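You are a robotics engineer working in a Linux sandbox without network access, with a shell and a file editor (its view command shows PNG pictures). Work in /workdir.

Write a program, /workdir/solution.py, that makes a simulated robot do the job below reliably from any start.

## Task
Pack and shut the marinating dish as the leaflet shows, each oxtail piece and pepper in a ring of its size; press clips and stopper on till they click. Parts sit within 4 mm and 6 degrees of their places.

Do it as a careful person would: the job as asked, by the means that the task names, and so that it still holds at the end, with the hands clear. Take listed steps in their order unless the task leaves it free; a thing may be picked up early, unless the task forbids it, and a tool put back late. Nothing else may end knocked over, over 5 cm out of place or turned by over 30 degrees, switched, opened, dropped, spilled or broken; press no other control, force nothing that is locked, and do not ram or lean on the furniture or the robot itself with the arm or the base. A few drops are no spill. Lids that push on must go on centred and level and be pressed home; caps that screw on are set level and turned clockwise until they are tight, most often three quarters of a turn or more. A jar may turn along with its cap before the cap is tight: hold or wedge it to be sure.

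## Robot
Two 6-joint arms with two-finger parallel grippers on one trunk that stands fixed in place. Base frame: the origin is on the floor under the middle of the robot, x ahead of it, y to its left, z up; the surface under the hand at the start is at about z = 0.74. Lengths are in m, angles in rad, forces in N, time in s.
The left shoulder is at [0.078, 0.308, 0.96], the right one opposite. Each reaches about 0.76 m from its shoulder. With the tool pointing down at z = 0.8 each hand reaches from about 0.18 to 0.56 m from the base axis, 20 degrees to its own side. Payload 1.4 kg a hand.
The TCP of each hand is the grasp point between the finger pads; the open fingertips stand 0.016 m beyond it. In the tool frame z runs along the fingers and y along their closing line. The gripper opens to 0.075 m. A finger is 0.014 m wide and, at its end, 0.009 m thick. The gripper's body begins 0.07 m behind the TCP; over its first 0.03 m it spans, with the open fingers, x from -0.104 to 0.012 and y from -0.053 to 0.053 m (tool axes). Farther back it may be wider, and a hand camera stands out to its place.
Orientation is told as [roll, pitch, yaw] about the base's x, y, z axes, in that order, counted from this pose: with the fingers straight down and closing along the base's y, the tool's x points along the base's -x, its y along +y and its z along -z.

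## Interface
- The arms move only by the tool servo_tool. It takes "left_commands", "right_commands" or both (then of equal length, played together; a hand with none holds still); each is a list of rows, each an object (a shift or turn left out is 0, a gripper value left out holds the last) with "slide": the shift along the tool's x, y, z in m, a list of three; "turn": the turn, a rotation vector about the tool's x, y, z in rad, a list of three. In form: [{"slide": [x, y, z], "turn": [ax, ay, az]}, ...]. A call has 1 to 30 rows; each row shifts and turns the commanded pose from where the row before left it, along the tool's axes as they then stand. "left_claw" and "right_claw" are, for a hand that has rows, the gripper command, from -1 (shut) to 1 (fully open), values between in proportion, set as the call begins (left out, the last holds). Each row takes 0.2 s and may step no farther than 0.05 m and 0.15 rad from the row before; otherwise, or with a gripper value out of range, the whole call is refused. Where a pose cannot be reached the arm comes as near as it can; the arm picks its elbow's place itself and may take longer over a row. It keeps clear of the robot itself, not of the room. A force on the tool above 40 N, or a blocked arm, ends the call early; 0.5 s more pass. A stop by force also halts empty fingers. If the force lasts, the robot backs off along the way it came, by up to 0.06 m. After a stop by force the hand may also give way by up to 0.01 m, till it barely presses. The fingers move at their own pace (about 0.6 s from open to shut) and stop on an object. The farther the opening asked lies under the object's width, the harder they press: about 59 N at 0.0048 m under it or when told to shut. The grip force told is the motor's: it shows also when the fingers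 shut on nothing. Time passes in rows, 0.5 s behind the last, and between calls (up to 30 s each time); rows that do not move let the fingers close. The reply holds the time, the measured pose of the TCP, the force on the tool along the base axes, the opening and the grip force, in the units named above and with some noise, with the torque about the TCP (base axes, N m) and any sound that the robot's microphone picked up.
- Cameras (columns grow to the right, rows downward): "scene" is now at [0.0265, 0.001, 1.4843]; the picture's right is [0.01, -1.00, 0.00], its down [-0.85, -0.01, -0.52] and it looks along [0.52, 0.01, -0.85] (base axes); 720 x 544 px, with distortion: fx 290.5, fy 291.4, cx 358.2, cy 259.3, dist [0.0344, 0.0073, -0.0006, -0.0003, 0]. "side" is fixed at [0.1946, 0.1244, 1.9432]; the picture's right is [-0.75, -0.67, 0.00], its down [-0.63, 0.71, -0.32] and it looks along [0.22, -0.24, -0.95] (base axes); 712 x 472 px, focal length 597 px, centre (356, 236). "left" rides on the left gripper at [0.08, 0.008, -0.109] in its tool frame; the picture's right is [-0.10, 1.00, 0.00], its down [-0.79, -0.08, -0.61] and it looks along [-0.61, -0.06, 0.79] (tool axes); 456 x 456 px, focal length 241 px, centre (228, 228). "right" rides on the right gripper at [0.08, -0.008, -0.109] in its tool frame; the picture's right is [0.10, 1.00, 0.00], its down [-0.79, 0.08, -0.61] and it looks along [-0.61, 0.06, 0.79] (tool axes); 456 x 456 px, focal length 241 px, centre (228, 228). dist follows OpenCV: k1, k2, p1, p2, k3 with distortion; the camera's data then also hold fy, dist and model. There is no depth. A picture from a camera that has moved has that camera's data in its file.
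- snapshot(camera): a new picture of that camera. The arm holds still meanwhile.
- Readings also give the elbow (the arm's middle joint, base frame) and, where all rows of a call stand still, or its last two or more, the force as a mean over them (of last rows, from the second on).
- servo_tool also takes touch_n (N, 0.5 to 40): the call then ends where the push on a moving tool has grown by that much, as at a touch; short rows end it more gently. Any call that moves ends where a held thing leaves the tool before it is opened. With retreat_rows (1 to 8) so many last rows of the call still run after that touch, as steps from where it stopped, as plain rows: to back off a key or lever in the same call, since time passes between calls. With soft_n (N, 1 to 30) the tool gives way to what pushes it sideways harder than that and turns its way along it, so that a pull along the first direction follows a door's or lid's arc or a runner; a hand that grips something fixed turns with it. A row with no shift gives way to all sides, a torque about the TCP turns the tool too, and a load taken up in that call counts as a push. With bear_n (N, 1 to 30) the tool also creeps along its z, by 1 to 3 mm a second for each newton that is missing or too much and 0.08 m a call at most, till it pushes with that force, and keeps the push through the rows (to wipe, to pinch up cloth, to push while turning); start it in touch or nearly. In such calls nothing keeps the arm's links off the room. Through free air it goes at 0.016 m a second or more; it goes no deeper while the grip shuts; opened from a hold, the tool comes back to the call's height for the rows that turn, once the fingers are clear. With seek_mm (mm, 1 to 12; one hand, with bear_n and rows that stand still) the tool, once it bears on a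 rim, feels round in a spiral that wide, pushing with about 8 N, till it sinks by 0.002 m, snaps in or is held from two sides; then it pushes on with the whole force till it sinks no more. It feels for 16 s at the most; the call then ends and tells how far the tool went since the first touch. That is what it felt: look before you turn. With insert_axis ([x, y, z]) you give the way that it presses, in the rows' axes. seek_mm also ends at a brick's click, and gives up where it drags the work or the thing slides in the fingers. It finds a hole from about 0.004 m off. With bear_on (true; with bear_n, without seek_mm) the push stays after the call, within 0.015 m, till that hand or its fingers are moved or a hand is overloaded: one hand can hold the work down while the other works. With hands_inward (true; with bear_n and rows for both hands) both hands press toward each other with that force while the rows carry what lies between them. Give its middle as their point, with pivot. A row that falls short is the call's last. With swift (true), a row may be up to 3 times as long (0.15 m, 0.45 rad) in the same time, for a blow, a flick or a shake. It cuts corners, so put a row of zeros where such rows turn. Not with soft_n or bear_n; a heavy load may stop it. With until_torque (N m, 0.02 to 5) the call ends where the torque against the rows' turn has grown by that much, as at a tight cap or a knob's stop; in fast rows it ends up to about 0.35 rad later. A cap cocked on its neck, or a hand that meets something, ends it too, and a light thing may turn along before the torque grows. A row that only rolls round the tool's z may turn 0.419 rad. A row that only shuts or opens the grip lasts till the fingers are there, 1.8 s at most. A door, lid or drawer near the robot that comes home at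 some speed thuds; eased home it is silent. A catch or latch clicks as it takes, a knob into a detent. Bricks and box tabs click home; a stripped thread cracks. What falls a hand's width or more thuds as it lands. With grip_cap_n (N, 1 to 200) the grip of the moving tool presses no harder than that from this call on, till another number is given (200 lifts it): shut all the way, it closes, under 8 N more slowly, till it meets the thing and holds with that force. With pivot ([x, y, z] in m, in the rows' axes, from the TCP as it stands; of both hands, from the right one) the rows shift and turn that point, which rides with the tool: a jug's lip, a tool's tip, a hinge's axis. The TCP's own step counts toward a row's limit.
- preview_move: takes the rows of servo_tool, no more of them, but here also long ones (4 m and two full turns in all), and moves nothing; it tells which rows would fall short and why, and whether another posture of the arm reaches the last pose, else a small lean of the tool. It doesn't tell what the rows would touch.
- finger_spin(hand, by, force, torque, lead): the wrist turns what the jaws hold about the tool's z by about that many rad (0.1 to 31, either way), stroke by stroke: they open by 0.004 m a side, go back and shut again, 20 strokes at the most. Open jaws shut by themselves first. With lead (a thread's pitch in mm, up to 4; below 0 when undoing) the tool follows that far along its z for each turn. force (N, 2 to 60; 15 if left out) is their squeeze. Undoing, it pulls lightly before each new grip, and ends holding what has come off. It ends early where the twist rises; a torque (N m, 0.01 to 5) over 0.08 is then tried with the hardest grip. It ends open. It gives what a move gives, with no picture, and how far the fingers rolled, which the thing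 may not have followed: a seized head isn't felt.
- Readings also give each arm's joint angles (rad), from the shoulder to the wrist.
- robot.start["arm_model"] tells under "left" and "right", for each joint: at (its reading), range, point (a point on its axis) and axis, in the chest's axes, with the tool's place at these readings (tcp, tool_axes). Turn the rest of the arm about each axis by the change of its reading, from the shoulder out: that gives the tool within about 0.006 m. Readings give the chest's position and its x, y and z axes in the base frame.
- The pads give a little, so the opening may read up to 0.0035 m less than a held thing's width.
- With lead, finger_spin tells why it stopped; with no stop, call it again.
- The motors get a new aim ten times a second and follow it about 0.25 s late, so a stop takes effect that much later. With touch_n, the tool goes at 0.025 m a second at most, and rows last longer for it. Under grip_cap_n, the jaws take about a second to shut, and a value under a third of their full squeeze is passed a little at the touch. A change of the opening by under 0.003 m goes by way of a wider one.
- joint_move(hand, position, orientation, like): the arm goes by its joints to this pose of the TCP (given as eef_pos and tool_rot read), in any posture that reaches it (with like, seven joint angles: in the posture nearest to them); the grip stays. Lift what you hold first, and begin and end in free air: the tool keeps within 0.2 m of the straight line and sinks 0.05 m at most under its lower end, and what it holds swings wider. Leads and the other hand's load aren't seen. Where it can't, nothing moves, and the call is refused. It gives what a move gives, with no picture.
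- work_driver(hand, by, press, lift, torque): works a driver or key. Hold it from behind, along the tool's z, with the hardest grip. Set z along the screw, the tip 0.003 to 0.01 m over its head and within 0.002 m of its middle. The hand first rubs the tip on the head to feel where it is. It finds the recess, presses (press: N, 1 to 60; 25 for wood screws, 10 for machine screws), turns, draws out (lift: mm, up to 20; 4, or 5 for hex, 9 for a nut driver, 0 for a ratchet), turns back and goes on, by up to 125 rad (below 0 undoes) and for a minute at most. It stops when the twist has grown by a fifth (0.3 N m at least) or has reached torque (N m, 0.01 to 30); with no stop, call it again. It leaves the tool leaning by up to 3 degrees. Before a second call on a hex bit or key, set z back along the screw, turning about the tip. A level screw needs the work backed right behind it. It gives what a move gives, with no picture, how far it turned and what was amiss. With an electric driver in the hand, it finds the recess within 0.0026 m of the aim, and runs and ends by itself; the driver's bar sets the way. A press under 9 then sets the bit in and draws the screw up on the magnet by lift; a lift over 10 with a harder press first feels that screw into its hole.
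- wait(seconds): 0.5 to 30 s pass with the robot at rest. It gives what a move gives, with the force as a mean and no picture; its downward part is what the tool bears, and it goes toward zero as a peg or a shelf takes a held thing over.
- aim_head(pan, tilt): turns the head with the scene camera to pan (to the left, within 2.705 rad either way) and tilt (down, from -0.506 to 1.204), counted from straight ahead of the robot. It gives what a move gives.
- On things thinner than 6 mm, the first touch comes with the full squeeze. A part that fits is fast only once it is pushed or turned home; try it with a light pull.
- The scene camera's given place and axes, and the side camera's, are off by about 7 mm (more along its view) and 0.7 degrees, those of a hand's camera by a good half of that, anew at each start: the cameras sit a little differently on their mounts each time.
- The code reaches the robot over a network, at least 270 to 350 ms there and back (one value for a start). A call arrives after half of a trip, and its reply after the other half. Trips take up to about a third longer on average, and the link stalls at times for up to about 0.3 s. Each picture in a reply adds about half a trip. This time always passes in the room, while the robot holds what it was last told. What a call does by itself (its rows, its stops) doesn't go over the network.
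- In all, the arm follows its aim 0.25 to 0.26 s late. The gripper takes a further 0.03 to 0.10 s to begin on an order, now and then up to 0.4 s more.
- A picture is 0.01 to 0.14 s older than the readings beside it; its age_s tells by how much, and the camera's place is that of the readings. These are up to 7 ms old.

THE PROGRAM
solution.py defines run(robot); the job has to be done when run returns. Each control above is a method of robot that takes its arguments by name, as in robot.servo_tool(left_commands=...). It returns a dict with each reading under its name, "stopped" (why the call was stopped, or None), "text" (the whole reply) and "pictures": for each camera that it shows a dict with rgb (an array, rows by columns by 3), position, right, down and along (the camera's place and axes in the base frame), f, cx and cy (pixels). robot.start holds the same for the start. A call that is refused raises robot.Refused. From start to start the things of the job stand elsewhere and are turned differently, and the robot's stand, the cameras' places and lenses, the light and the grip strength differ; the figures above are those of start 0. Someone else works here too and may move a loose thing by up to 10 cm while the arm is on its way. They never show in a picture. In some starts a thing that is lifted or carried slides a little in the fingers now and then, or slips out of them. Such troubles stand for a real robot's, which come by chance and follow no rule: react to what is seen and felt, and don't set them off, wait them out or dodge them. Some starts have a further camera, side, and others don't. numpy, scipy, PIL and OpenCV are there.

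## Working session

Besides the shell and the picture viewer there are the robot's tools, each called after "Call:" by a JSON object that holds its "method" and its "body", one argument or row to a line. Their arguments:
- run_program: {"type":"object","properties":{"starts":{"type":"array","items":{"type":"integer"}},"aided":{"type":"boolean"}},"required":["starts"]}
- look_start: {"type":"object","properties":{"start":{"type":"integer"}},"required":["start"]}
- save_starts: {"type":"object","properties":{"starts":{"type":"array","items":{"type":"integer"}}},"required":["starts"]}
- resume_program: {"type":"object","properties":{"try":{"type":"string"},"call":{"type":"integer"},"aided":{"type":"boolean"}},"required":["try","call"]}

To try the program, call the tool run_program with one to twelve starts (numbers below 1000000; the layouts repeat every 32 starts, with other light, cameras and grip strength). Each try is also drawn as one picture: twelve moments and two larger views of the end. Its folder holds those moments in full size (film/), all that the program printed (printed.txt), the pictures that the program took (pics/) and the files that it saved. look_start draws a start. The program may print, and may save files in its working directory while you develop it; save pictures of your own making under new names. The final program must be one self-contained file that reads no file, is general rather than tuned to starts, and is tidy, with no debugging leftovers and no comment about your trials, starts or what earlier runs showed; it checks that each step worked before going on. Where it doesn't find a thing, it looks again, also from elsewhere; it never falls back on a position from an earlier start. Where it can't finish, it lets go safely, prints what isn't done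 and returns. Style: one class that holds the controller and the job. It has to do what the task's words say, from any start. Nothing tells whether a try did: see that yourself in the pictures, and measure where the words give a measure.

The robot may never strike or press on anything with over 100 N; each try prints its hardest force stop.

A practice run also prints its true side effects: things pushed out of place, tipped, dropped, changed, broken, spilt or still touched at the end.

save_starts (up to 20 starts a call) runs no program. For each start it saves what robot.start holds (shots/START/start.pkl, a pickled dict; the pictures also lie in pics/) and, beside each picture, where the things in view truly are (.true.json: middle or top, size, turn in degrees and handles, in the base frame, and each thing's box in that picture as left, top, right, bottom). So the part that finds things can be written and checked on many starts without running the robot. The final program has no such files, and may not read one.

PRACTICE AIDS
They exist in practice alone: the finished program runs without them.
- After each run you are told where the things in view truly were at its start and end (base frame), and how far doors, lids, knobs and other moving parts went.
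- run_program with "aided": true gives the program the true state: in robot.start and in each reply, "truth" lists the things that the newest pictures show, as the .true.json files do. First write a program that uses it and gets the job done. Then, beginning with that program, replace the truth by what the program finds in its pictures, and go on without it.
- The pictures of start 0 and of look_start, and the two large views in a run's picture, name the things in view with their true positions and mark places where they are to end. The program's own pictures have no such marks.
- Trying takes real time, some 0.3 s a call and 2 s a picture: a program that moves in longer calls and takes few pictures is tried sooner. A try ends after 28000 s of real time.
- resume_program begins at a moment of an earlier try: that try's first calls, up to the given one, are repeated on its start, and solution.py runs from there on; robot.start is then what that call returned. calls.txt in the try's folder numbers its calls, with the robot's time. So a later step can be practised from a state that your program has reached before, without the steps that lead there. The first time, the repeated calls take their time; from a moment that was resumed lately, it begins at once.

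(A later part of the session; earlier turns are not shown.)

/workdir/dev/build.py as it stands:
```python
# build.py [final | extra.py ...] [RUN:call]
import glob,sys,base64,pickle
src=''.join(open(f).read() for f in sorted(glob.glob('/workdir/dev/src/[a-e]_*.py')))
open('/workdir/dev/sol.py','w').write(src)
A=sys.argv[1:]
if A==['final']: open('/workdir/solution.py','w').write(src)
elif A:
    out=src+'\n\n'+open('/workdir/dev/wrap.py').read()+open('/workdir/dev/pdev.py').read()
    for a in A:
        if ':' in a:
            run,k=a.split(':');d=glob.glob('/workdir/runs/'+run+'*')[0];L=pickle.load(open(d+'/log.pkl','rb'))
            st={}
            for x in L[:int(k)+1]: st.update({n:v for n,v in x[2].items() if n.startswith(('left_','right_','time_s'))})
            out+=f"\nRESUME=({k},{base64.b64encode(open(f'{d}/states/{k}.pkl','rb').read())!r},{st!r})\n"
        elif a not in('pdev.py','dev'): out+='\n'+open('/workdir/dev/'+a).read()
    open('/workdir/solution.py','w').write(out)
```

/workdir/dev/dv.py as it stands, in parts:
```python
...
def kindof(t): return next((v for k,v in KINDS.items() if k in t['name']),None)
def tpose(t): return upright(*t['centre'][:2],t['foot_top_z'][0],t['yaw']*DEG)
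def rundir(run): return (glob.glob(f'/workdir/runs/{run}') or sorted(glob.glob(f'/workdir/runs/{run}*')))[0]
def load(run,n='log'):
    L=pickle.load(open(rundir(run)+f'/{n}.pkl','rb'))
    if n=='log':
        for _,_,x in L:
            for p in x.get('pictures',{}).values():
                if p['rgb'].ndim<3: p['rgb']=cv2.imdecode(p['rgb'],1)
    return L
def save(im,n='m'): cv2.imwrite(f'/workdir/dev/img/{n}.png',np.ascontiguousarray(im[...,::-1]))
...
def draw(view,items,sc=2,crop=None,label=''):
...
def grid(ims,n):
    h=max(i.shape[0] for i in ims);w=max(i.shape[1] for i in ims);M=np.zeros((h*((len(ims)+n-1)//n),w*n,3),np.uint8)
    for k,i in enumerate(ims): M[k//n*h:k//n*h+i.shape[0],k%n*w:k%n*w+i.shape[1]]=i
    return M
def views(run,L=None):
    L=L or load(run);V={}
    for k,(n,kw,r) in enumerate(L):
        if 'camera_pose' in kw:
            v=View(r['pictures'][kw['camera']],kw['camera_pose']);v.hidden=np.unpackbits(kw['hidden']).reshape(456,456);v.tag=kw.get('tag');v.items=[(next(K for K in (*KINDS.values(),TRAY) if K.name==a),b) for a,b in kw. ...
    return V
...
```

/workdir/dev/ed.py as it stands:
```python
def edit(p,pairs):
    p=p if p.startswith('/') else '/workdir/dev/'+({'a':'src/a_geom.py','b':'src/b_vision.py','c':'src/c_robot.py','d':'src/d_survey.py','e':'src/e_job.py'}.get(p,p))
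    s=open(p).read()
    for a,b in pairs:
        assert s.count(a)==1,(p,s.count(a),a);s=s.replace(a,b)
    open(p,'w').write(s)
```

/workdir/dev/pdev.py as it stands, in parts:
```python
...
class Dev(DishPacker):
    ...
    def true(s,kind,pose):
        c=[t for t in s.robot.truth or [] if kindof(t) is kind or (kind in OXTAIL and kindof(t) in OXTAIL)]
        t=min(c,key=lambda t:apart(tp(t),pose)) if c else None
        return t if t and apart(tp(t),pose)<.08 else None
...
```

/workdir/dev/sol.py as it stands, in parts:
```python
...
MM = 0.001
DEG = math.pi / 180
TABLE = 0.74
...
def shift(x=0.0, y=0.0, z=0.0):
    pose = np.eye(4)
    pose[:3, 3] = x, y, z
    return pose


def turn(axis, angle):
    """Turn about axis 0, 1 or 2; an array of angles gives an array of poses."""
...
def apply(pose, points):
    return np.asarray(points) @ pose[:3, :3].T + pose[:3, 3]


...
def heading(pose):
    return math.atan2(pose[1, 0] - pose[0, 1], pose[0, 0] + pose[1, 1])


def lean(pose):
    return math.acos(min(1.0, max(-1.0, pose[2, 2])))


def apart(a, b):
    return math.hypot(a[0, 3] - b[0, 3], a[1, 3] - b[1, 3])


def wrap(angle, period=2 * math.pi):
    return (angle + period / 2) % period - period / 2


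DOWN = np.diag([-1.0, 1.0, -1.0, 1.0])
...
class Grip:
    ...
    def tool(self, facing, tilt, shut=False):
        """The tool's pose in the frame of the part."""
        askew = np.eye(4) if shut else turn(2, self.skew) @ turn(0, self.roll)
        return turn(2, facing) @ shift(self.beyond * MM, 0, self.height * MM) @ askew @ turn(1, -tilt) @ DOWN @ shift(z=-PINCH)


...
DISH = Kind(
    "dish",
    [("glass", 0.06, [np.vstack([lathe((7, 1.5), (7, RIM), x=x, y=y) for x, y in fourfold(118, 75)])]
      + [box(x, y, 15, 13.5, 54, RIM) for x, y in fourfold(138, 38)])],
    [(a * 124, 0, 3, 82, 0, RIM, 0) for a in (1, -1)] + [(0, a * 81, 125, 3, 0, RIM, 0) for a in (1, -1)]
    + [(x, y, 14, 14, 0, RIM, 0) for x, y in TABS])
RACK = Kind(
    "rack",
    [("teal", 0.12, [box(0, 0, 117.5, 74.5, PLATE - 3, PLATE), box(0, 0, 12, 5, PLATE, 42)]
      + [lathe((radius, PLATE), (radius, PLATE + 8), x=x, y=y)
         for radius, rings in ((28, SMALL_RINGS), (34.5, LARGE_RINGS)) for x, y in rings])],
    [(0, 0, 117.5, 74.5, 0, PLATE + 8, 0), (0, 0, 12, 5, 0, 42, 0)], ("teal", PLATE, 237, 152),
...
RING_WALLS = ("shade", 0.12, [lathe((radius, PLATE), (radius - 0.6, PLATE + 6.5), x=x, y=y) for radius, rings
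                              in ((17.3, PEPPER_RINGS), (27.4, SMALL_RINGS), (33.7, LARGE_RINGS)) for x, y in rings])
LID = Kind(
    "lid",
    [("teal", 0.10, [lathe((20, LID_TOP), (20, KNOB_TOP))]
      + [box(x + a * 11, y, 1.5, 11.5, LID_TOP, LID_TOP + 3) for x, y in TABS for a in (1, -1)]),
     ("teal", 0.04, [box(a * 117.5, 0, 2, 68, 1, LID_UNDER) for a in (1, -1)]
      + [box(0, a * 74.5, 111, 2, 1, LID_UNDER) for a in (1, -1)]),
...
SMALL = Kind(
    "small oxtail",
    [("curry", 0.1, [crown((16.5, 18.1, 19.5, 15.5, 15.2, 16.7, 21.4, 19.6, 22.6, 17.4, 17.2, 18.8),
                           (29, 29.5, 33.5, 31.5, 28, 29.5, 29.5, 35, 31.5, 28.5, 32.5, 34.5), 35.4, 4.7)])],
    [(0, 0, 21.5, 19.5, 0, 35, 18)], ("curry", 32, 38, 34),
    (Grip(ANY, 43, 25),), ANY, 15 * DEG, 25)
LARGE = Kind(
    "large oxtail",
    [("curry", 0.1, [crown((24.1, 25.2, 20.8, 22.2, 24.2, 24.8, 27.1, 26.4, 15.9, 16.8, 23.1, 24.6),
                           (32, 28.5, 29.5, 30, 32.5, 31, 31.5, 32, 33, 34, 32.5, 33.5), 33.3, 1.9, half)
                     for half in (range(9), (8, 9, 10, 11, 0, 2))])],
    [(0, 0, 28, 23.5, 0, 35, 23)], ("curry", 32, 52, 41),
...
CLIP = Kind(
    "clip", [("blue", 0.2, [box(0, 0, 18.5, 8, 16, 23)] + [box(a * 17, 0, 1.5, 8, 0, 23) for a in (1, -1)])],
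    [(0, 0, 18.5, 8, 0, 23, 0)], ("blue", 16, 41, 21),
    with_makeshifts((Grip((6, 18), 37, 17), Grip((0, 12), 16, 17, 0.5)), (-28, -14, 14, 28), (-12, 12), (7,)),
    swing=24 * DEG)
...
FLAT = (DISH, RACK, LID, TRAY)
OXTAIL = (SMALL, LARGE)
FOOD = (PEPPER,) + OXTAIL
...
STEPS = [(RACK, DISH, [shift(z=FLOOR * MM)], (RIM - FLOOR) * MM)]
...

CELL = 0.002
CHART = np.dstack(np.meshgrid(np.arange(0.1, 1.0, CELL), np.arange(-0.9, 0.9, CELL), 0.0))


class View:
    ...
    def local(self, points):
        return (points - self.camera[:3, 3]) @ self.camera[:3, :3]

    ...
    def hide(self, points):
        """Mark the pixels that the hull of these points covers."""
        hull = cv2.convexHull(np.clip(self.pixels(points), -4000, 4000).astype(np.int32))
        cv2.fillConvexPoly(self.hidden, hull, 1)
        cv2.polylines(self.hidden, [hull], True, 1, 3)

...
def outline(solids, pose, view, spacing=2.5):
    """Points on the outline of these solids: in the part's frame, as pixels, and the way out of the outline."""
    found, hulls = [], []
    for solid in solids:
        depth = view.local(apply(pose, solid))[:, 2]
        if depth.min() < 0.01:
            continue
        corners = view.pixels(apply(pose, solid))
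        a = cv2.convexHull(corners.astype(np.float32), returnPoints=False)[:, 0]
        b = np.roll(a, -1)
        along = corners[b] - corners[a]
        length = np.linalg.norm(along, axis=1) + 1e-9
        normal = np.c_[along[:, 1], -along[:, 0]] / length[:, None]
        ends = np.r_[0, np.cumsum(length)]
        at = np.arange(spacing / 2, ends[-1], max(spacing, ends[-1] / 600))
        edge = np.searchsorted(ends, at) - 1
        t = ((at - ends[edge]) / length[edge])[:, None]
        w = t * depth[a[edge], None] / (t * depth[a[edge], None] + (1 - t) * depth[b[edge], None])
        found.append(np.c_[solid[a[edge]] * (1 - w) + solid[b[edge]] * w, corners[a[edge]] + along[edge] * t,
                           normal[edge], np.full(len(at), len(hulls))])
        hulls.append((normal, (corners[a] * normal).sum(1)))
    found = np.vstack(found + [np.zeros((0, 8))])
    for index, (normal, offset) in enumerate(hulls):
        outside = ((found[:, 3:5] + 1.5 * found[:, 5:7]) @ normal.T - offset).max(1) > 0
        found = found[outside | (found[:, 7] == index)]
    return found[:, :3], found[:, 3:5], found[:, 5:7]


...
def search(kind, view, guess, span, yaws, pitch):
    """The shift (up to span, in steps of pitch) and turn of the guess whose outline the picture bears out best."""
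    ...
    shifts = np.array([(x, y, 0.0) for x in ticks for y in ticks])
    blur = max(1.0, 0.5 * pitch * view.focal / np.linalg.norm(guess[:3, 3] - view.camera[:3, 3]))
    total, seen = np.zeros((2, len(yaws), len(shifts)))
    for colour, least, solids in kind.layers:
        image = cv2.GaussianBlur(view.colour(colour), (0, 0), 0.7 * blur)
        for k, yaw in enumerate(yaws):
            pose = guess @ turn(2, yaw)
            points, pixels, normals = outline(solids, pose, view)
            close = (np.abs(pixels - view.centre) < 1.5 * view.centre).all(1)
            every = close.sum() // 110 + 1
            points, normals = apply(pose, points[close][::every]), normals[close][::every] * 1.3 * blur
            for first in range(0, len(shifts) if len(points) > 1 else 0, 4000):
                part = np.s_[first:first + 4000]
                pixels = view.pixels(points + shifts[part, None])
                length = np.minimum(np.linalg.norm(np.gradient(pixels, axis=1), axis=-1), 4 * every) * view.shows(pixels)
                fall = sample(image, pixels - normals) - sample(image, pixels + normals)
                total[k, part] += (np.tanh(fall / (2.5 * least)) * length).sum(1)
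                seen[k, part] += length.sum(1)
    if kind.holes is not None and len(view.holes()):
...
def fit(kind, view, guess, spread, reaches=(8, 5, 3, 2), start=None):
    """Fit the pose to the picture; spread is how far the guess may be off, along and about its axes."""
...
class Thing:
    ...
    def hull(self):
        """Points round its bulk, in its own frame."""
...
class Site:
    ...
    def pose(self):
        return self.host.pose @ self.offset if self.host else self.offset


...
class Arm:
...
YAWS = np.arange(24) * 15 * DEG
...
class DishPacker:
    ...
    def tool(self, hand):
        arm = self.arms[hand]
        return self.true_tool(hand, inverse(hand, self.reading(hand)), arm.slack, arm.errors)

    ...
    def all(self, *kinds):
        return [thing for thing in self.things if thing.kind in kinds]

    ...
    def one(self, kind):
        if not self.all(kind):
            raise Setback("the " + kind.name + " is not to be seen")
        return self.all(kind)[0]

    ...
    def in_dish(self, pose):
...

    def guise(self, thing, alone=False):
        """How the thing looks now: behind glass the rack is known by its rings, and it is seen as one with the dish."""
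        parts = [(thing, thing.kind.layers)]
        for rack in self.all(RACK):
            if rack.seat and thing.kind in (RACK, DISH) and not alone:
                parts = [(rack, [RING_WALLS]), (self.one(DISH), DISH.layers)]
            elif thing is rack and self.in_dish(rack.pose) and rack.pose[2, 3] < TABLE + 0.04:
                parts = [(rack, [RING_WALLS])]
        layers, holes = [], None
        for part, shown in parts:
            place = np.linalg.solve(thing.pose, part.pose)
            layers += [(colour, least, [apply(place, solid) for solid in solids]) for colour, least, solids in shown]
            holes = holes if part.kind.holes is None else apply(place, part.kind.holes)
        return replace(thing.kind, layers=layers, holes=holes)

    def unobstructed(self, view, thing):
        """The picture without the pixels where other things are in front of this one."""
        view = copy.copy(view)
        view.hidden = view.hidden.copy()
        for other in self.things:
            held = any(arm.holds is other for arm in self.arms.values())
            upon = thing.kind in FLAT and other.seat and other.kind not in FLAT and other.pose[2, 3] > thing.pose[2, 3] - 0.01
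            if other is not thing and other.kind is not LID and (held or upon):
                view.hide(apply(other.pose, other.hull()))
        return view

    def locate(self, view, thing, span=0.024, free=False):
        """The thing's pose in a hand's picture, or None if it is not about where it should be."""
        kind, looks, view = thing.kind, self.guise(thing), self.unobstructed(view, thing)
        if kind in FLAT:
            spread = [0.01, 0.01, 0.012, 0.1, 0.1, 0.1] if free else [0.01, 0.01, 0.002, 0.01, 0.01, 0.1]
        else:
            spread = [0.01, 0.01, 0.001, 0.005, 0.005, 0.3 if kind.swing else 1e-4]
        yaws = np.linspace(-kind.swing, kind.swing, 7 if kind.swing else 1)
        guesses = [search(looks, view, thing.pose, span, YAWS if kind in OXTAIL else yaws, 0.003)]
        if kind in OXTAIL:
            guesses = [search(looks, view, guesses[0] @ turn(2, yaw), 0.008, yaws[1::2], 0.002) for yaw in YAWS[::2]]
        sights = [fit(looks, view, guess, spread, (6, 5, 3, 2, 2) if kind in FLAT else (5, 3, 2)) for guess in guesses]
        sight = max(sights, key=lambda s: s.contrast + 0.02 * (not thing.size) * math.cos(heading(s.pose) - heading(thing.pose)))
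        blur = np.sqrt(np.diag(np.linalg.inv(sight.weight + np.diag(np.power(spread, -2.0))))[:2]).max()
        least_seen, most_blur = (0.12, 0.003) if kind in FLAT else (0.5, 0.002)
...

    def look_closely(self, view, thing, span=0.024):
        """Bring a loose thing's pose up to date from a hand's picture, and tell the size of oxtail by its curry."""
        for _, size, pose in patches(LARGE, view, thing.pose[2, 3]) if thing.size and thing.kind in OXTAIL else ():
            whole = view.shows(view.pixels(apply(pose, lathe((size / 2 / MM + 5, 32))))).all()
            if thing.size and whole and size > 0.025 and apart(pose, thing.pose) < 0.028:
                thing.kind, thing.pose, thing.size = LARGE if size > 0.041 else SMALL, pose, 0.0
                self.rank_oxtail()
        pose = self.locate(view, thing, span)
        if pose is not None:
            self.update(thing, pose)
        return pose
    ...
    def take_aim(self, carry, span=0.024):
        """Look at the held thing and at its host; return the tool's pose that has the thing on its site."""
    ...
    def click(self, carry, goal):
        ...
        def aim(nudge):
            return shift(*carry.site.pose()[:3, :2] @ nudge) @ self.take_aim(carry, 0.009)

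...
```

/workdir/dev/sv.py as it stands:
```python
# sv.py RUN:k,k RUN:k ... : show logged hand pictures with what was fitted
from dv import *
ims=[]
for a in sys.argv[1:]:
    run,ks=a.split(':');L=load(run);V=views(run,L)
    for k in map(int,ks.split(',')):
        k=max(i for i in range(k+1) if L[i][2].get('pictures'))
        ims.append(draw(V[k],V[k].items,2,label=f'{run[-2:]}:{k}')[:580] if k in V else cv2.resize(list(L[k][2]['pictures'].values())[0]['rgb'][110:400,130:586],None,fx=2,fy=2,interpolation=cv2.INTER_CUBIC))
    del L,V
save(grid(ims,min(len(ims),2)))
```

```bash
cd /workdir/runs; grep -v 'locate\|hold' 022_start11/notes.txt | cut -c1-150 | sed 's/ lag.*//; s/aim: tool off.*world/aim/' | head -120
```

```text
142 345s PLAN clip [584.0 -186.1 740.0] right seat [405.3 46.2 786.7] cost 4.6 w37 face 270 tilt 23 spin 180   cpu 2.1
147 357s   lower [36.0 13.0 0.0] at [-0.9 -0.7 0.5] F[-1.3 -0.7 1.5]
148 358s  take True gap 35.7
151 366s   aim [2.3 -2.0 46.8] TRUE[-4.0 4.5 46.0 -1.0] tilt 2 EST[-4.2 0.3 47.0]
153 371s   lower [31.0 22.0] at [-0.5 0.3 22.3] F[-0.2 -0.4 0.8]
154 371s   aim [-1.0 1.2 21.8] TRUE[-1.0 1.5 21.0 0.0] tilt 2 EST[-0.6 -2.6 22.1]
155 373s   lower [19.0] at [-2.0 -0.3 16.8] F[-0.2 -0.7 0.9]
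156 375s   lower [8.0] at [-1.8 0.3 9.5] F[-0.7 -0.1 0.4]
157 375s   aim [-1.6 -0.3 7.1] TRUE[-0.0 1.5 9.0 -1.0] tilt 1 EST[-0.0 -1.2 7.9]
158 377s   lower [-3.0] at [-1.3 1.0 -1.3] F[-1.2 -0.7 2.7]
159 379s   !! snap 
160 380s   push (4, 0) at [-1.7 1.3 -1.9] [-0.7 -0.7 0.1] F[3.6 2.5 1.6]
164 385s   sits clip True [-2.7 -2.6 0.1 0.0 0.0 0.2]
164 385s  CONFIRM clip True TRUE[-1.0 0.5 0.0 -1.0] tilt 0 EST[-2.7 -2.6 0.1]
164 385s PLAN clip [425.0 -271.7 740.0] right seat [320.0 -228.3 782.8] cost 1.8 w37 face 90 tilt 0 spin 180   cpu 1.1
169 401s   lower [36.0 13.0 0.0] at [-0.4 0.2 0.1] F[-2.8 -0.5 1.1]
170 402s  take True gap 35.6
173 407s SETBACK the lid is not where it was seen
177 417s   lower [15.0 -2.0] at [1.0 -0.3 -1.2] F[0.3 1.3 3.3]
181 425s survey 17 dish[2.5 11.5 -0.0 -0.5] pepp[12.3 11.7 0.0 -72.5] pepp[10.6 12.6 0.0 70.9] larg[6.6 12.9 0.0 165.4] larg[3.8 8.6 -0.0 -9.7] larg[5
181 425s PLAN clip [500.8 -148.3 740.0] right seat [320.0 -228.3 782.8] cost 2.1 w37 face 270 tilt 0 spin 180   cpu 1.1
186 442s   lower [36.0 13.0 0.0] at [-0.8 -0.3 1.5] F[-0.5 -0.3 2.3]
187 444s  take True gap 35.8
190 450s   aim [-9.9 -0.8 44.8] TRUE[10.0 -0.5 42.0 -1.0] tilt 1 EST[8.0 -0.4 45.7]
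192 454s   lower [31.0 22.0] at [2.3 0.2 23.1] F[-2.3 -0.9 0.5]
193 454s   aim [2.0 2.3 20.5] TRUE[-3.0 -2.5 20.0 0.0] tilt 2 EST[-3.9 -4.1 21.7]
194 456s   lower [19.0] at [-0.4 -0.1 17.1] F[0.7 1.6 0.3]
195 458s   lower [8.0] at [-0.4 0.0 10.0] F[-0.4 -0.5 -0.4]
196 458s   aim [-1.8 1.6 9.5] TRUE[0.0 -0.5 10.0 0.0] tilt 1 EST[0.2 -2.5 10.0]
197 461s   !! snap 
197 461s   lower [-3.0] at [-2.3 1.1 -0.2] F[-2.6 2.4 6.1]
201 466s   sits clip True [0.9 -1.7 0.3 0.0 0.0 -0.0]
201 466s  CONFIRM clip True TRUE[0.0 -0.5 0.0 0.0] tilt 0 EST[0.9 -1.7 0.3]
201 466s PLAN clip [525.6 -205.2 740.0] right seat [326.8 47.1 785.6] cost 1.7 w37 face 270 tilt 8 spin 180   cpu 0.6
206 479s   lower [36.0 13.0 0.0] at [0.2 -1.0 1.4] F[0.1 -0.9 1.2]
207 480s  take True gap 35.9
210 487s   aim [0.3 -4.1 45.8] TRUE[-1.0 2.5 43.0 0.0] tilt 2 EST[-2.6 2.6 45.0]
212 492s   lower [31.0 22.0] at [0.0 1.0 23.1] F[-1.3 1.0 0.4]
213 492s   aim [-0.3 2.2 21.4] TRUE[-1.0 -2.5 20.0 0.0] tilt 2 EST[-1.4 -3.6 20.4]
214 494s   lower [19.0] at [-1.1 0.1 15.9] F[-1.2 -0.4 0.2]
215 496s   lower [8.0] at [-1.0 0.0 10.7] F[0.1 0.0 0.6]
216 496s   aim [-1.3 0.9 10.2] TRUE[-0.0 -1.5 10.0 -1.0] tilt 2 EST[-0.1 -1.9 9.6]
217 498s   !! snap 
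217 498s   lower [-3.0] at [-1.7 -0.4 0.5] F[-1.4 0.6 3.2]
221 504s   sits clip False [-6.0 -2.8 -0.3 0.0 -0.0 -0.7]
221 504s  CONFIRM clip False TRUE[-0.0 0.5 0.0 -1.0] tilt 0 EST[-6.0 -2.8 -0.3]
221 504s PLAN clip [421.7 -272.3 740.0] right seat [395.7 -231.3 783.9] cost 1.7 w37 face 90 tilt 0 spin 180   cpu 0.7
226 519s   lower [36.0 13.0 0.0] at [0.3 -0.9 1.0] F[-0.6 0.2 -0.2]
227 520s  take True gap 36.3
230 525s SETBACK the lid is not where it was seen
234 534s   lower [15.0 -2.0] at [-0.6 -1.7 -0.4] F[0.3 -1.5 0.3]
238 542s survey 17 dish[0.6 9.1 -0.0 0.1] pepp[10.6 12.6 0.0 70.9] pepp[12.3 11.7 0.0 -72.5] larg[6.6 12.9 0.0 165.4] larg[3.8 8.6 -0.0 -9.7] larg[5.8
238 542s PLAN clip [421.4 -271.0 740.0] right seat [395.7 -231.3 783.9] cost 2.0 w37 face 90 tilt 0 spin 0   cpu 0.7
243 556s   lower [36.0 13.0 0.0] at [-0.6 0.9 -0.3] F[0.2 -0.3 1.3]
244 558s  take True gap 36.0
248 569s   aim [-9.6 0.4 49.3] TRUE[-9.0 2.5 46.0 -1.0] tilt 2 EST[-6.8 1.6 49.5]
250 574s   lower [31.0 22.0] at [1.7 1.0 23.0] F[-1.3 -0.2 -0.1]
251 574s   aim [1.9 4.0 20.6] TRUE[2.0 4.5 20.0 -1.0] tilt 2 EST[4.4 5.4 21.4]
252 576s   lower [19.0] at [0.4 2.8 18.1] F[4.1 1.0 -0.4]
253 578s   lower [8.0] at [-0.3 -1.6 9.6] F[0.2 0.2 1.4]
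254 578s   aim [6.3 3.0 8.2] TRUE[0.0 -1.5 10.0 1.0] tilt 2 EST[7.9 4.0 8.8]
255 580s   lower [-3.0] at [5.3 1.5 2.3] F[1.4 0.8 6.9]
257 583s   push (4, 0) at [5.3 0.7 2.7] [1.1 -0.4 -0.2] F[0.0 1.4 1.1]
259 589s   push (3, 2) at [5.2 -0.3 2.8] [1.3 -0.9 -0.2] F[0.0 1.2 1.9]
261 595s   push (3, 3.5) at [5.2 -6.8 2.7] [1.1 0.4 0.1] F[0.6 0.5 1.7]
263 598s   push (12, 0) at [5.0 -6.6 2.6] [1.0 0.1 0.2] F[-0.1 0.5 0.8]
266 604s   lower [31.0 22.0] at [2.3 1.0 24.6] F[0.8 -0.6 0.1]
267 604s   aim [-4.1 0.2 22.0] TRUE[-4.0 -5.5 26.0 1.0] tilt 2 EST[-2.1 1.5 23.7]
268 606s   lower [19.0] at [-3.7 0.3 17.8] F[-1.1 -0.1 0.2]
269 608s   lower [8.0] at [-0.1 0.1 8.6] F[-0.6 0.5 0.3]
270 608s   aim [7.0 3.0 8.5] TRUE[-1.0 -4.5 13.0 1.0] tilt 2 EST[8.5 4.1 9.2]
271 611s   lower [-3.0] at [5.5 1.6 -0.1] F[2.6 2.0 3.1]
273 614s   push (4, 0) at [6.1 2.0 -0.1] [0.9 -0.3 -0.0] F[-0.6 0.0 0.2]
275 620s   push (3, 2) at [6.5 1.0 -0.1] [0.6 0.1 -0.2] F[0.1 0.2 1.7]
277 625s   push (3, 3.5) at [6.1 2.0 0.0] [0.7 -0.6 -0.2] F[2.0 0.3 0.5]
279 628s   push (12, 0) at [6.5 2.2 0.4] [0.6 -0.6 -0.2] F[-1.7 -0.7 -0.1]
282 634s   lower [31.0 22.0] at [0.2 -0.6 25.8] F[-0.2 -0.2 0.0]
283 634s   aim [-6.3 -1.6 24.8] TRUE[-7.0 -8.5 30.0 1.0] tilt 2 EST[-4.0 -0.4 25.7]
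284 637s   lower [19.0] at [-2.5 -0.9 16.6] F[-0.5 -1.2 0.4]
285 638s   lower [8.0] at [0.2 -0.2 9.0] F[-0.9 -0.4 0.4]
286 638s   aim [6.0 3.0 10.8] TRUE[0.0 -4.5 14.0 1.0] tilt 2 EST[7.3 4.2 8.8]
287 641s   lower [-3.0] at [4.0 2.1 0.5] F[3.3 0.6 3.1]
289 644s   push (4, 0) at [4.1 2.1 1.0] [0.1 0.3 -0.3] F[-1.2 -0.7 0.1]
291 650s   push (3, 2) at [4.1 2.4 0.6] [0.2 0.7 -0.2] F[0.0 -0.9 -0.3]
293 656s   push (3, 3.5) at [4.1 5.3 -2.6] [-0.1 -0.2 -0.2] F[-1.1 -0.3 0.6]
294 658s   !! snap 
295 659s   push (12, 0) at [2.9 5.5 -3.6] [-0.3 -0.3 -0.1] F[-1.3 -1.7 -2.6]
301 670s   sits clip True [-0.8 -0.0 -0.1 -0.0 0.0 -3.1]
301 670s  CONFIRM clip True TRUE[-1.0 0.5 0.0 -1.0] tilt 0 EST[-0.8 -0.0 -0.1]
301 670s PLAN clip [326.3 50.6 785.4] right seat [327.4 48.5 785.6] cost 2.1 w37 face 270 tilt 8 spin 180   cpu 0.3
306 682s   lower [36.0 13.0 0.0] at [-1.1 1.2 -0.9] F[0.2 0.0 0.2]
307 684s  take True gap 36.0
310 688s   aim [-4.8 -12.3 26.0] TRUE[1.0 0.5 29.0 0.0] tilt 5 EST[3.3 12.6 26.5]
311 691s   !! pop 
312 693s   lower [31.0 22.0] at [4.9 9.4 38.3] F[1.2 0.5 0.3]
313 693s   aim [6.4 14.2 38.9] TRUE[-8.0 -15.5 37.0 2.0] tilt 11 EST[-10.0 -16.7 37.7]
314 695s   lower [19.0] at [-0.4 0.8 20.1] F[-0.4 0.9 -0.2]
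315 697s   lower [8.0] at [1.0 1.0 16.6] F[-0.6 -1.1 2.9]
318 703s   lower [31.0 22.0] at [1.2 1.0 27.8] F[-0.4 0.8 0.2]
319 703s   aim [0.9 2.7 27.1] TRUE[-2.0 -2.5 27.0 1.0] tilt 9 EST[-2.8 -4.5 26.1]
320 705s   lower [19.0] at [-0.0 0.9 18.7] F[-1.5 -1.9 1.7]
321 707s   lower [8.0] at [-1.1 -0.5 8.4] F[3.0 4.0 0.2]
322 707s   aim [-1.4 0.5 7.5] TRUE[-0.0 1.5 8.0 1.0] tilt 8 EST[-0.2 -1.5 7.0]
323 710s   lower [-3.0] at [-0.7 0.7 1.8] F[-0.6 0.0 1.4]
325 712s   push (4, 0) at [-2.3 1.0 -0.9] [-0.2 0.2 0.1] F[-0.7 -0.8 2.5]
327 718s   push (3, 2) at [-2.1 0.9 -0.8] [0.0 -0.0 0.2] F[-0.6 -0.9 1.7]
328 722s   !! pop, pop 
329 724s   push (3, 3.5) at [-1.9 1.0 -0.6] [-0.5 0.3 0.2] F[-2.0 -2.7 0.9]
331 727s   push (12, 0) at [-1.8 0.9 -1.1] [-0.2 -0.0 0.2] F[0.4 -0.4 3.6]
334 733s   lower [31.0 22.0] at [0.3 -0.5 26.6] F[0.4 0.0 -0.6]
335 733s   aim [1.1 -1.2 27.2] TRUE[-2.0 2.5 27.0 0.0] tilt 9 EST[-3.4 -0.2 26.0]
336 735s   lower [19.0] at [0.6 0.0 20.7] F[0.1 -1.0 0.5]
337 737s   lower [8.0] at [0.8 1.0 17.1] F[-0.5 -1.1 4.4]
340 743s   lower [31.0 22.0] at [-0.2 -0.4 25.2] F[0.1 1.1 -0.4]
341 743s   aim [1.3 1.7 24.7] TRUE[-2.0 -0.5 25.0 1.0] tilt 8 EST[-3.1 -3.1 23.6]
342 745s   lower [19.0] at [-0.5 -0.4 16.9] F[0.2 0.7 -0.5]
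343 747s   lower [8.0] at [0.4 0.8 13.2] F[-0.5 -0.6 1.6]
346 753s   lower [31.0 22.0] at [0.5 1.7 26.1] F[0.3 -0.2 0.8]
347 753s   aim [-1.2 0.4 26.5] TRUE[-0.0 1.5 27.0 1.0] tilt 9 EST[-0.8 -1.9 25.4]
348 755s   lower [19.0] at [-0.6 -1.8 17.3] F[-1.4 -2.1 -0.4]
```

```bash
cd /workdir/dev; grep -E '^(173|230|254|270|221) ' ../runs/022_start11/notes.txt | grep 'locate\|hold' | cut -c1-130; python sv.py 022_start11:173,254,221,230
```

```text
173 407s    hold sup 0.60 c0.41 seen 0.50 h0 gap 35.6 moved [-0.7 1.3 -1.2 -0.0 -0.0 -0.0] err[11.6 6.4 0.0 -0.0]
173 407s    locate lid NONE sup 0.75 c0.85 seen 0.08 h0 moved [5.2 6.2 0.8 -0.1 -0.3 1.0] err[10.9 6.3 -1.4 0.2]
221 504s    locate lid  sup 0.55 c0.51 seen 0.23 h0 moved [-0.5 -6.1 0.2 0.2 0.0 0.2] err[1.9 9.2 -2.1 -0.1]
221 504s    locate clip  sup 0.72 c0.48 seen 0.99 h0 moved [-6.0 -2.8 -0.3 0.0 -0.0 -0.5] err[8.4 12.6 -1.6 0.2]
230 525s    hold sup 0.52 c0.38 seen 0.50 h0 gap 36.3 moved [-0.2 0.8 -0.7 0.0 -0.0 0.0] err[11.4 9.2 -0.3 0.1]
230 525s    locate lid NONE sup 0.87 c0.92 seen 0.09 h0 moved [0.6 7.3 1.7 -0.4 -0.8 1.0] err[9.2 8.6 -0.4 0.9]
254 578s    hold sup 0.96 c0.57 seen 0.49 h0 gap 36.0 moved [-1.0 1.6 -1.7 -0.0 -0.0 -0.0] err[11.6 11.6 -4.2 0.7]
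254 578s    locate lid  sup 0.53 c0.51 seen 0.17 h0 moved [2.6 -7.2 0.0 0.2 -0.2 -0.3] err[-0.1 4.8 -2.4 1.6]
270 608s    hold sup 0.87 c0.58 seen 0.49 h0 gap 36.0 moved [-0.3 0.8 -1.1 -0.0 -0.0 -0.0] err[12.9 13.6 -6.8 0.8]
270 608s    locate lid  sup 0.50 c0.53 seen 0.17 h0 moved [1.9 -7.6 -0.0 0.1 -0.3 0.1] err[-0.5 3.6 -2.4 1.7]
```

View /workdir/dev/img/m.png

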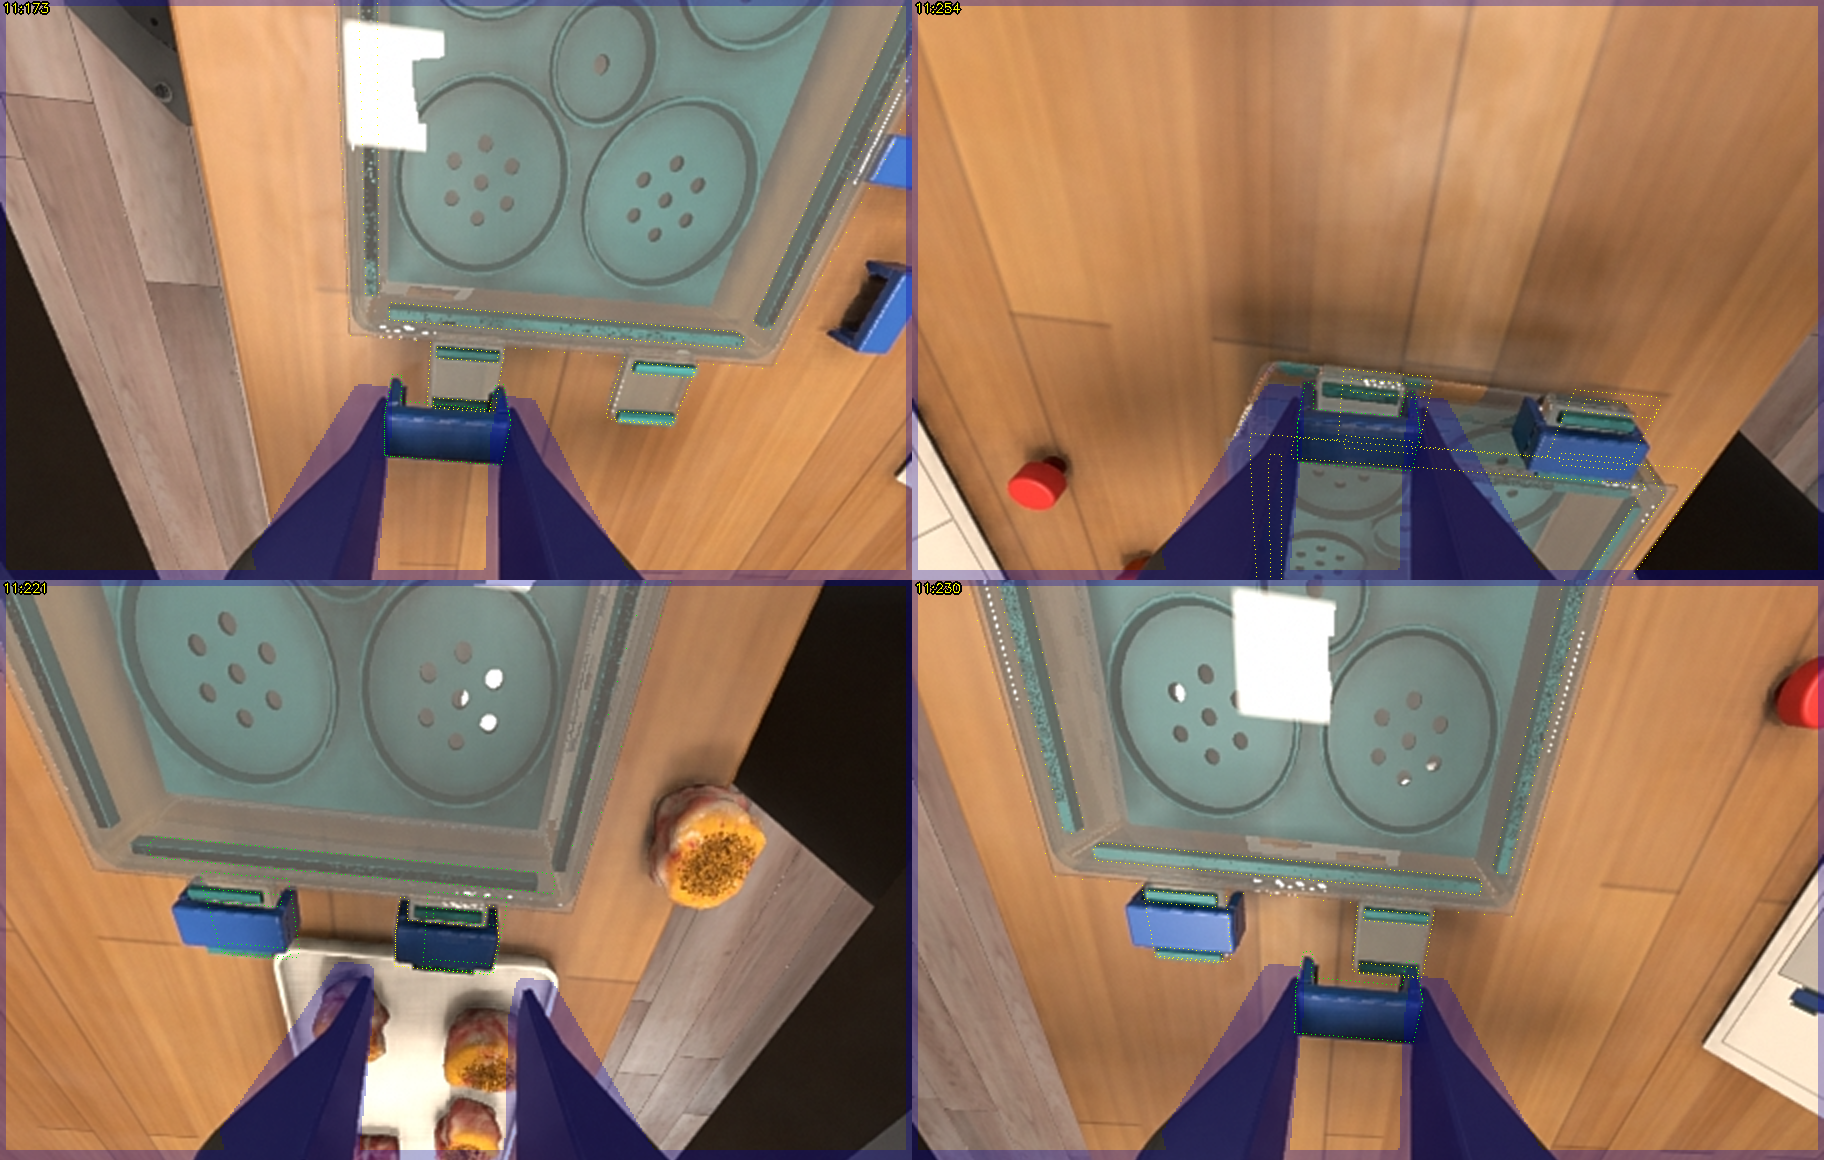

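```bash
cd /workdir/dev; python - <<'E'
from dv import *
L=pickle.load(open(rundir('022_start11')+'/log.pkl','rb'))
for k,(n,kw,r) in enumerate(L):
    if r.get('heard'): print(k,r['heard'],[l for l in r['text'].split('\n') if 'hear' in l])
for k in (307,310,313,322,335,len(L)-1):
    j=max(i for i in range(k+1) if L[i][2].get('pictures'))
    print(j,[(t['name'][-4:],t['centre'],t['yaw'],t['tilt']) for t in L[j][2]['truth'] if kindof(t) in (CLIP,LID,DISH)])
print([t for t in L[335][2]['truth'] if kindof(t) is CLIP][0])
E
tail -12 ../runs/022_start11/notes.txt | cut -c1-140; ls ../runs/022_start11
```

```text
159 snap ['heard: snap']
197 snap ['heard: snap']
217 snap ['heard: snap']
294 snap ['heard: snap']
311 pop ['heard: pop']
328 pop, pop ['heard: pop, pop']
303 [('dish', [0.355, -0.101, 0.77], -90.0, 0), (' lid', [0.356, -0.101, 0.81], -90.0, 0), ('clip', [0.318, 0.038, 0.799], -91.0, 0), ('clip', [0.317, -0.24, 0.799], -90.0, 0), ('clip', [0.394, 0.038, 0.799], -91.0, 0), ('clip', [0.393, -0.24, 0.799], -91.0, 0)]
310 [('dish', [0.354, -0.105, 0.782], -90.0, 6), (' lid', [0.354, -0.109, 0.822], -90.0, 6), ('clip', [0.315, 0.03, 0.825], -90.0, 5), ('clip', [0.317, -0.246, 0.797], -89.0, 6), ('clip', [0.391, 0.031, 0.825], -90.0, 6), ('clip', [0.393, -0.246, 0.797], -91.0, 6)]
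313 [('dish', [0.355, -0.101, 0.77], -90.0, 0), (' lid', [0.355, -0.101, 0.81], -90.0, 0), ('clip', [0.325, 0.054, 0.838], -88.0, 11), ('clip', [0.317, -0.24, 0.799], -90.0, 0), ('clip', [0.393, 0.039, 0.799], -91.0, 0), ('clip', [0.393, -0.239, 0.799], -91.0, 0)]
322 [('dish', [0.355, -0.101, 0.77], -90.0, 0), (' lid', [0.355, -0.101, 0.81], -90.0, 0), ('clip', [0.317, 0.037, 0.808], -89.0, 8), ('clip', [0.317, -0.24, 0.799], -90.0, 0), ('clip', [0.393, 0.039, 0.799], -91.0, 0), ('clip', [0.393, -0.239, 0.799], -91.0, 0)]
335 [('dish', [0.355, -0.101, 0.77], -90.0, 0), (' lid', [0.355, -0.101, 0.81], -90.0, 0), ('clip', [0.319, 0.036, 0.828], -90.0, 9), ('clip', [0.317, -0.24, 0.798], -90.0, 0), ('clip', [0.393, 0.039, 0.799], -91.0, 0), ('clip', [0.393, -0.239, 0.798], -90.0, 0)]
372 [('dish', [0.355, -0.101, 0.77], -90.0, 0), (' lid', [0.355, -0.101, 0.81], -90.0, 0), ('clip', [0.316, 0.069, 0.748], -74.0, 90), ('clip', [0.318, -0.24, 0.798], -90.0, 0), ('clip', [0.393, 0.038, 0.799], -91.0, 0), ('clip', [0.393, -0.239, 0.798], -90.0, 0)]
{'name': 'lid clip', 'centre': [0.319, 0.036, 0.828], 'size': [0.016, 0.037, 0.023], 'yaw': -90.0, 'tilt': 9, 'foot_top_z': [0.814, 0.841]}
357 774s   push (3, 3.5) at [-0.5 -1.7 -0.0] [-0.2 1.3 0.2] F[-0.8 -1.3 1.0] lag[-0.1 1.5 -3.9]
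359 778s   push (12, 0) at [0.2 -2.1 -0.1] [-0.2 1.5 0.0] F[-1.2 0.2 0.3] lag[-0.7 1.2 -5.2]
362 783s   lower [31.0 22.0] at [0.2 0.3 24.7] F[0.3 1.0 -0.8] lag[0.1 0.1 -0.7]
363 783s    hold sup 0.77 c0.48 seen 0.55 h0 gap 35.8 moved [0.1 0.4 -0.1 0.0 -0.0 -0.0] err[9.3 12.7 -2.8 -1.0]
363 783s    locate lid  sup 0.87 c0.73 seen 0.27 h0 moved [0.5 1.0 -0.8 -0.2 0.0 0.2] err[9.0 8.9 -3.0 0.2]
363 783s   aim: tool off [-7.7 1.6 -23.5 0.1 -0.2 0.1] world [-2.0 4.0 24.4] TRUE[1.0 -1.5 25.0 1.0] tilt 9 EST[-0.1 -5.6 23.5]
364 785s   lower [19.0] at [-1.9 0.8 17.9] F[0.5 1.5 -0.5] lag[1.5 -0.3 0.4]
365 787s   lower [8.0] at [-0.1 1.6 14.8] F[-0.5 0.4 2.2] lag[1.6 -1.8 -6.3]
366 790s SETBACK the clip does not click
368 794s   lower [15.0 -2.0] at [1.2 0.8 15.8] F[0.5 -0.3 7.5] lag[-1.6 0.7 -20.5]
372 804s survey 17 dish[7.6 8.8 -0.0 0.4] pepp[10.6 12.6 0.0 70.9] pepp[12.3 11.7 0.0 -72.5] larg[6.6 12.9 0.0 165.4] larg[3.8 8.6 -0.0 -9.7
372 804s END
calls.txt
film
film.png
log.pkl
notes.txt
pics
printed.txt
solution.py
states
```

```bash
cd /workdir/dev; python - <<'E'
from ed import edit
edit('b',[('''        if depth.min() < 0.01:
            continue
''','''        if depth.max() <= NEAREST:
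            continue
        if depth.min() <= NEAREST:          # cut off what lies behind the camera
            a, b = (k.ravel() for k in np.meshgrid(np.flatnonzero(depth > NEAREST), np.flatnonzero(depth <= NEAREST)))
            cut = solid[a] + (solid[b] - solid[a]) * ((depth[a] - NEAREST) / (depth[a] - depth[b]))[:, None]
            solid = np.vstack([solid[depth > NEAREST], cut])
            depth = view.local(apply(pose, solid))[:, 2]
'''),
("ends[-1], max(spacing, ends[-1] / 600))","ends[-1], spacing)"),
('''    found = np.vstack(found + [np.zeros((0, 8))])
''','''    found = np.vstack(found + [np.zeros((0, 8))])
    found = found[(np.abs(found[:, 3:5] - view.centre) < 1.5 * view.centre).all(1)]
'''),
('''            close = (np.abs(pixels - view.centre) < 1.5 * view.centre).all(1)
            every = close.sum() // 110 + 1
            points, normals = apply(pose, points[close][::every]), normals[close][::every] * 1.3 * blur''','''            every = len(points) // 110 + 1
            points, normals = apply(pose, points[::every]), normals[::every] * 1.3 * blur'''),
("CELL = 0.002\n","CELL = 0.002\nNEAREST = 0.03\n")])
s=open('src/d_survey.py').read()
i=s.index('    def guise(');j=s.index('    def look_closely(')
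s=s[:i]+'''    def guise(self, thing, alone=False):
        """How the thing looks now: behind glass the rack is known by its rings, and parts that are joined are seen as one."""
        parts = [(thing, thing.kind.layers)]
        for rack in self.all(RACK):
            if rack.seat and thing.kind in (RACK, DISH) and not alone:
                parts = [(rack, [RING_WALLS]), (self.one(DISH), DISH.layers)]
            elif thing is rack and self.in_dish(rack.pose) and rack.pose[2, 3] < TABLE + 0.04:
                parts = [(rack, [RING_WALLS])]
        if thing.kind is LID and thing.seat:
            parts += [(part, part.kind.layers) for part in self.all(DISH) + self.all(CLIP) if part.seat or part.kind is DISH]
        layers, holes = {}, None
        for part, shown in parts:
            place = np.linalg.solve(thing.pose, part.pose)
            for colour, least, solids in shown:
                layers.setdefault((colour, least if colour != "glass" else 0.05), []).extend(apply(place, s) for s in solids)
            holes = holes if part.kind.holes is None else apply(place, part.kind.holes)
        return replace(thing.kind, layers=[(*key, solids) for key, solids in layers.items()], holes=holes)

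    def unobstructed(self, view, thing):
        """The picture without the pixels where other things are in front of this one."""
        view = copy.copy(view)
        view.hidden = view.hidden.copy()
        for other in self.things:
            held = any(arm.holds is other for arm in self.arms.values())
            upon = thing.kind in (RACK, DISH) and other.seat and other.kind in FOOD
            if other is not thing and other.kind is not LID and (held or upon):
                view.hide(apply(other.pose, other.hull()))
        return view

    def locate(self, view, thing, span=0.024, free=False):
        """The thing's pose in a hand's picture, or None if it is not within about that span of where it should be."""
        kind, looks, view = thing.kind, self.guise(thing), self.unobstructed(view, thing)
        if kind in FLAT:
            spread = [0.01, 0.01, 0.012, 0.1, 0.1, 0.1] if free else [0.01, 0.01, 0.002, 0.01, 0.01, span * 4]
        else:
            spread = [0.01, 0.01, 0.001, 0.005, 0.005, 0.3 if kind.swing else 1e-4]
        yaws = np.linspace(-1, 1, 7 if kind.swing else 1) * kind.swing * (min(span / 0.024, 1) if kind in FLAT else 1)
        guesses = [search(looks, view, thing.pose, span, YAWS if kind in OXTAIL else yaws, min(0.003, span / 3))]
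        if kind in OXTAIL:
            guesses = [search(looks, view, guesses[0] @ turn(2, yaw), 0.008, yaws[1::2], 0.002) for yaw in YAWS[::2]]
        reaches = (3, 2, 2) if span < 0.005 else (6, 5, 3, 2, 2) if kind in FLAT else (5, 3, 2)
        sights = [fit(looks, view, guess, spread, reaches) for guess in guesses]
        sight = max(sights, key=lambda s: s.contrast + 0.02 * (not thing.size) * math.cos(heading(s.pose) - heading(thing.pose)))
        blur = np.sqrt(np.diag(np.linalg.inv(sight.weight + np.diag(np.power(spread, -2.0))))[:2]).max()
        least_seen, most_blur = (0.08, 0.003) if kind in FLAT else (0.5, 0.002)
        return sight.pose if sight.support > 0.45 and sight.seen > least_seen and blur < most_blur else None

'''+s[j:]
open('src/d_survey.py','w').write(s)
edit('e',[("@ nudge) @ self.take_aim(carry, 0.009)","@ nudge) @ self.take_aim(carry, 0.004)")])
E
python build.py
cat > b2.py <<'E'
# benchmark: seated lid, seen from a hand that holds a clip
from dv import *
import sol
def tp(t):
    P=tpose(t);return P@turn(2,math.pi/2) if kindof(t) in (CLIP,LARGE,SMALL) else P
rng=np.random.default_rng(0);last=[None];f0=sol.fit
def ff(*a,**k): last[0]=f0(*a,**k);return last[0]
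sol.fit=ff
def cases(runs):
  for run in runs:
    L=load(run);V=views(run,L);T={}
    for k,v in V.items():
        lid=[t for t in v.truth if kindof(t) is LID];K=[a for a,b in v.items]
        if not(lid and K[:2]==[CLIP,LID] and lid[0]['tilt']==0 and lid[0]['foot_top_z'][0]>.79): continue
        H=tp(lid[0]);E=v.items[1][1];H=H@turn(2,math.pi*round(wrap(heading(E)-heading(H))/math.pi));C=v.items[0][1]
        off=np.median([0]);cl=[t for t in v.truth if kindof(t) is CLIP];t=min(cl,key=lambda t:apart(shift(.01,.01)@tp(t),C))
        if t['tilt']>4: continue
        yield run,k,v,H,C,tp(t),[o for o in STEPS[5][2] for c in cl if c is not t and np.linalg.norm((H@o-tp(c))[:3,3])<.005]
if __name__=='__main__':
  R=[];ims=[]
  for run,k,v,H,C,Ct,seated in cases(sys.argv[1:]):
    s=object.__new__(DishPacker);o=shift(*(C-Ct)[:3,3]*(1,1,0));row=[]
    seat=min(STEPS[5][2],key=lambda S:apart(H@S,Ct));true=np.linalg.solve(H@seat,Ct)[:3,3]
    for span,sig in ((.024,.006),(.004,.0012)):
        P=shift(*rng.normal(0,sig,2))@o@H@turn(2,rng.normal(0,sig*3));lid=Thing(LID,P,seat=1);held=Thing(CLIP,C)
        s.things=[Thing(DISH,P@shift(z=-.052)),lid,held]+[Thing(CLIP,P@S,seat=1) for S in seated];s.arms={'r':Arm(0,0,0,holds=held)}
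        t0=time.time();p=s.locate(v,lid,span);g=last[0];e=(np.linalg.solve(g.pose@seat,C)[:3,3]-true)/MM;row.append(e)
        if span>.01: txt=f'{run[:3]}:{k} z{true[2]/MM:.0f} n{len(seated)} tilt{lean(v.tool@DOWN)/DEG:.0f}'
        txt+=f' | {e.round(1)} s{g.support:.2f} v{g.seen:.2f} {"NONE" if p is None else ""}'
        if span>.01 and (p is None or abs(e[:2]).max()>2.6): ims.append(draw(v,[(s.guise(lid),g.pose)],2,label=k)[:580])
    R.append(row)
    if abs(np.array(row)[:,:2]).max()>2 or 'NONE' in txt: print(txt)
  R=np.array(R);print(len(R),R.mean(0).round(1),R.std(0).round(1))
  if ims: save(grid(ims[::max(1,len(ims)//4)][:4],2))
E
time python b2.py 021_start11 022_start11
```

```text
022:151 z46 n0 tilt24 | [-0.7  3.4  1.8] s0.74 v0.64  | [-0.7  3.4  1.8] s0.74 v0.64 
022:154 z21 n0 tilt23 | [-0.7  3.4  2.2] s0.79 v0.60  | [-0.7  3.5  2. ] s0.79 v0.60 
022:193 z20 n1 tilt1 | [ 0.4  2.  -0.5] s0.67 v0.35  | [ 0.3  2.1 -0.7] s0.67 v0.36 
022:196 z10 n1 tilt1 | [ 0.6  1.5 -3.6] s0.72 v0.31  | [-0.5  2.8 -2.8] s0.66 v0.31 
022:251 z20 n3 tilt1 | [ 2.3  2.2 -1.9] s0.66 v0.35  | [ 2.1  2.2 -1.8] s0.68 v0.35 
022:254 z10 n3 tilt1 | [ 0.7  4.2 -4.4] s0.64 v0.32  | [ 0.7  4.3 -4.5] s0.64 v0.32 
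022:267 z26 n3 tilt1 | [ 1.5  6.2 -6. ] s0.59 v0.32  | [ 1.5  6.1 -5.8] s0.57 v0.32 
022:270 z13 n3 tilt1 | [ 1.8  6.7 -6.7] s0.63 v0.31  | [ 1.4  6.  -7.1] s0.58 v0.31 
022:283 z30 n3 tilt1 | [ 2.   6.7 -7.9] s0.64 v0.34  | [ 2.3  6.6 -7.7] s0.64 v0.33 
022:286 z14 n3 tilt1 | [ 1.5  8.  -8.5] s0.64 v0.31  | [ 1.2  7.5 -8.8] s0.59 v0.30 
18 [[ 0.7  2.6 -1.7]
 [ 0.7  2.7 -1.8]] [[0.9 2.6 3.4]
 [0.9 2.5 3.4]]
real	0m21.917s
user	0m20.734s
sys	0m1.183s
```

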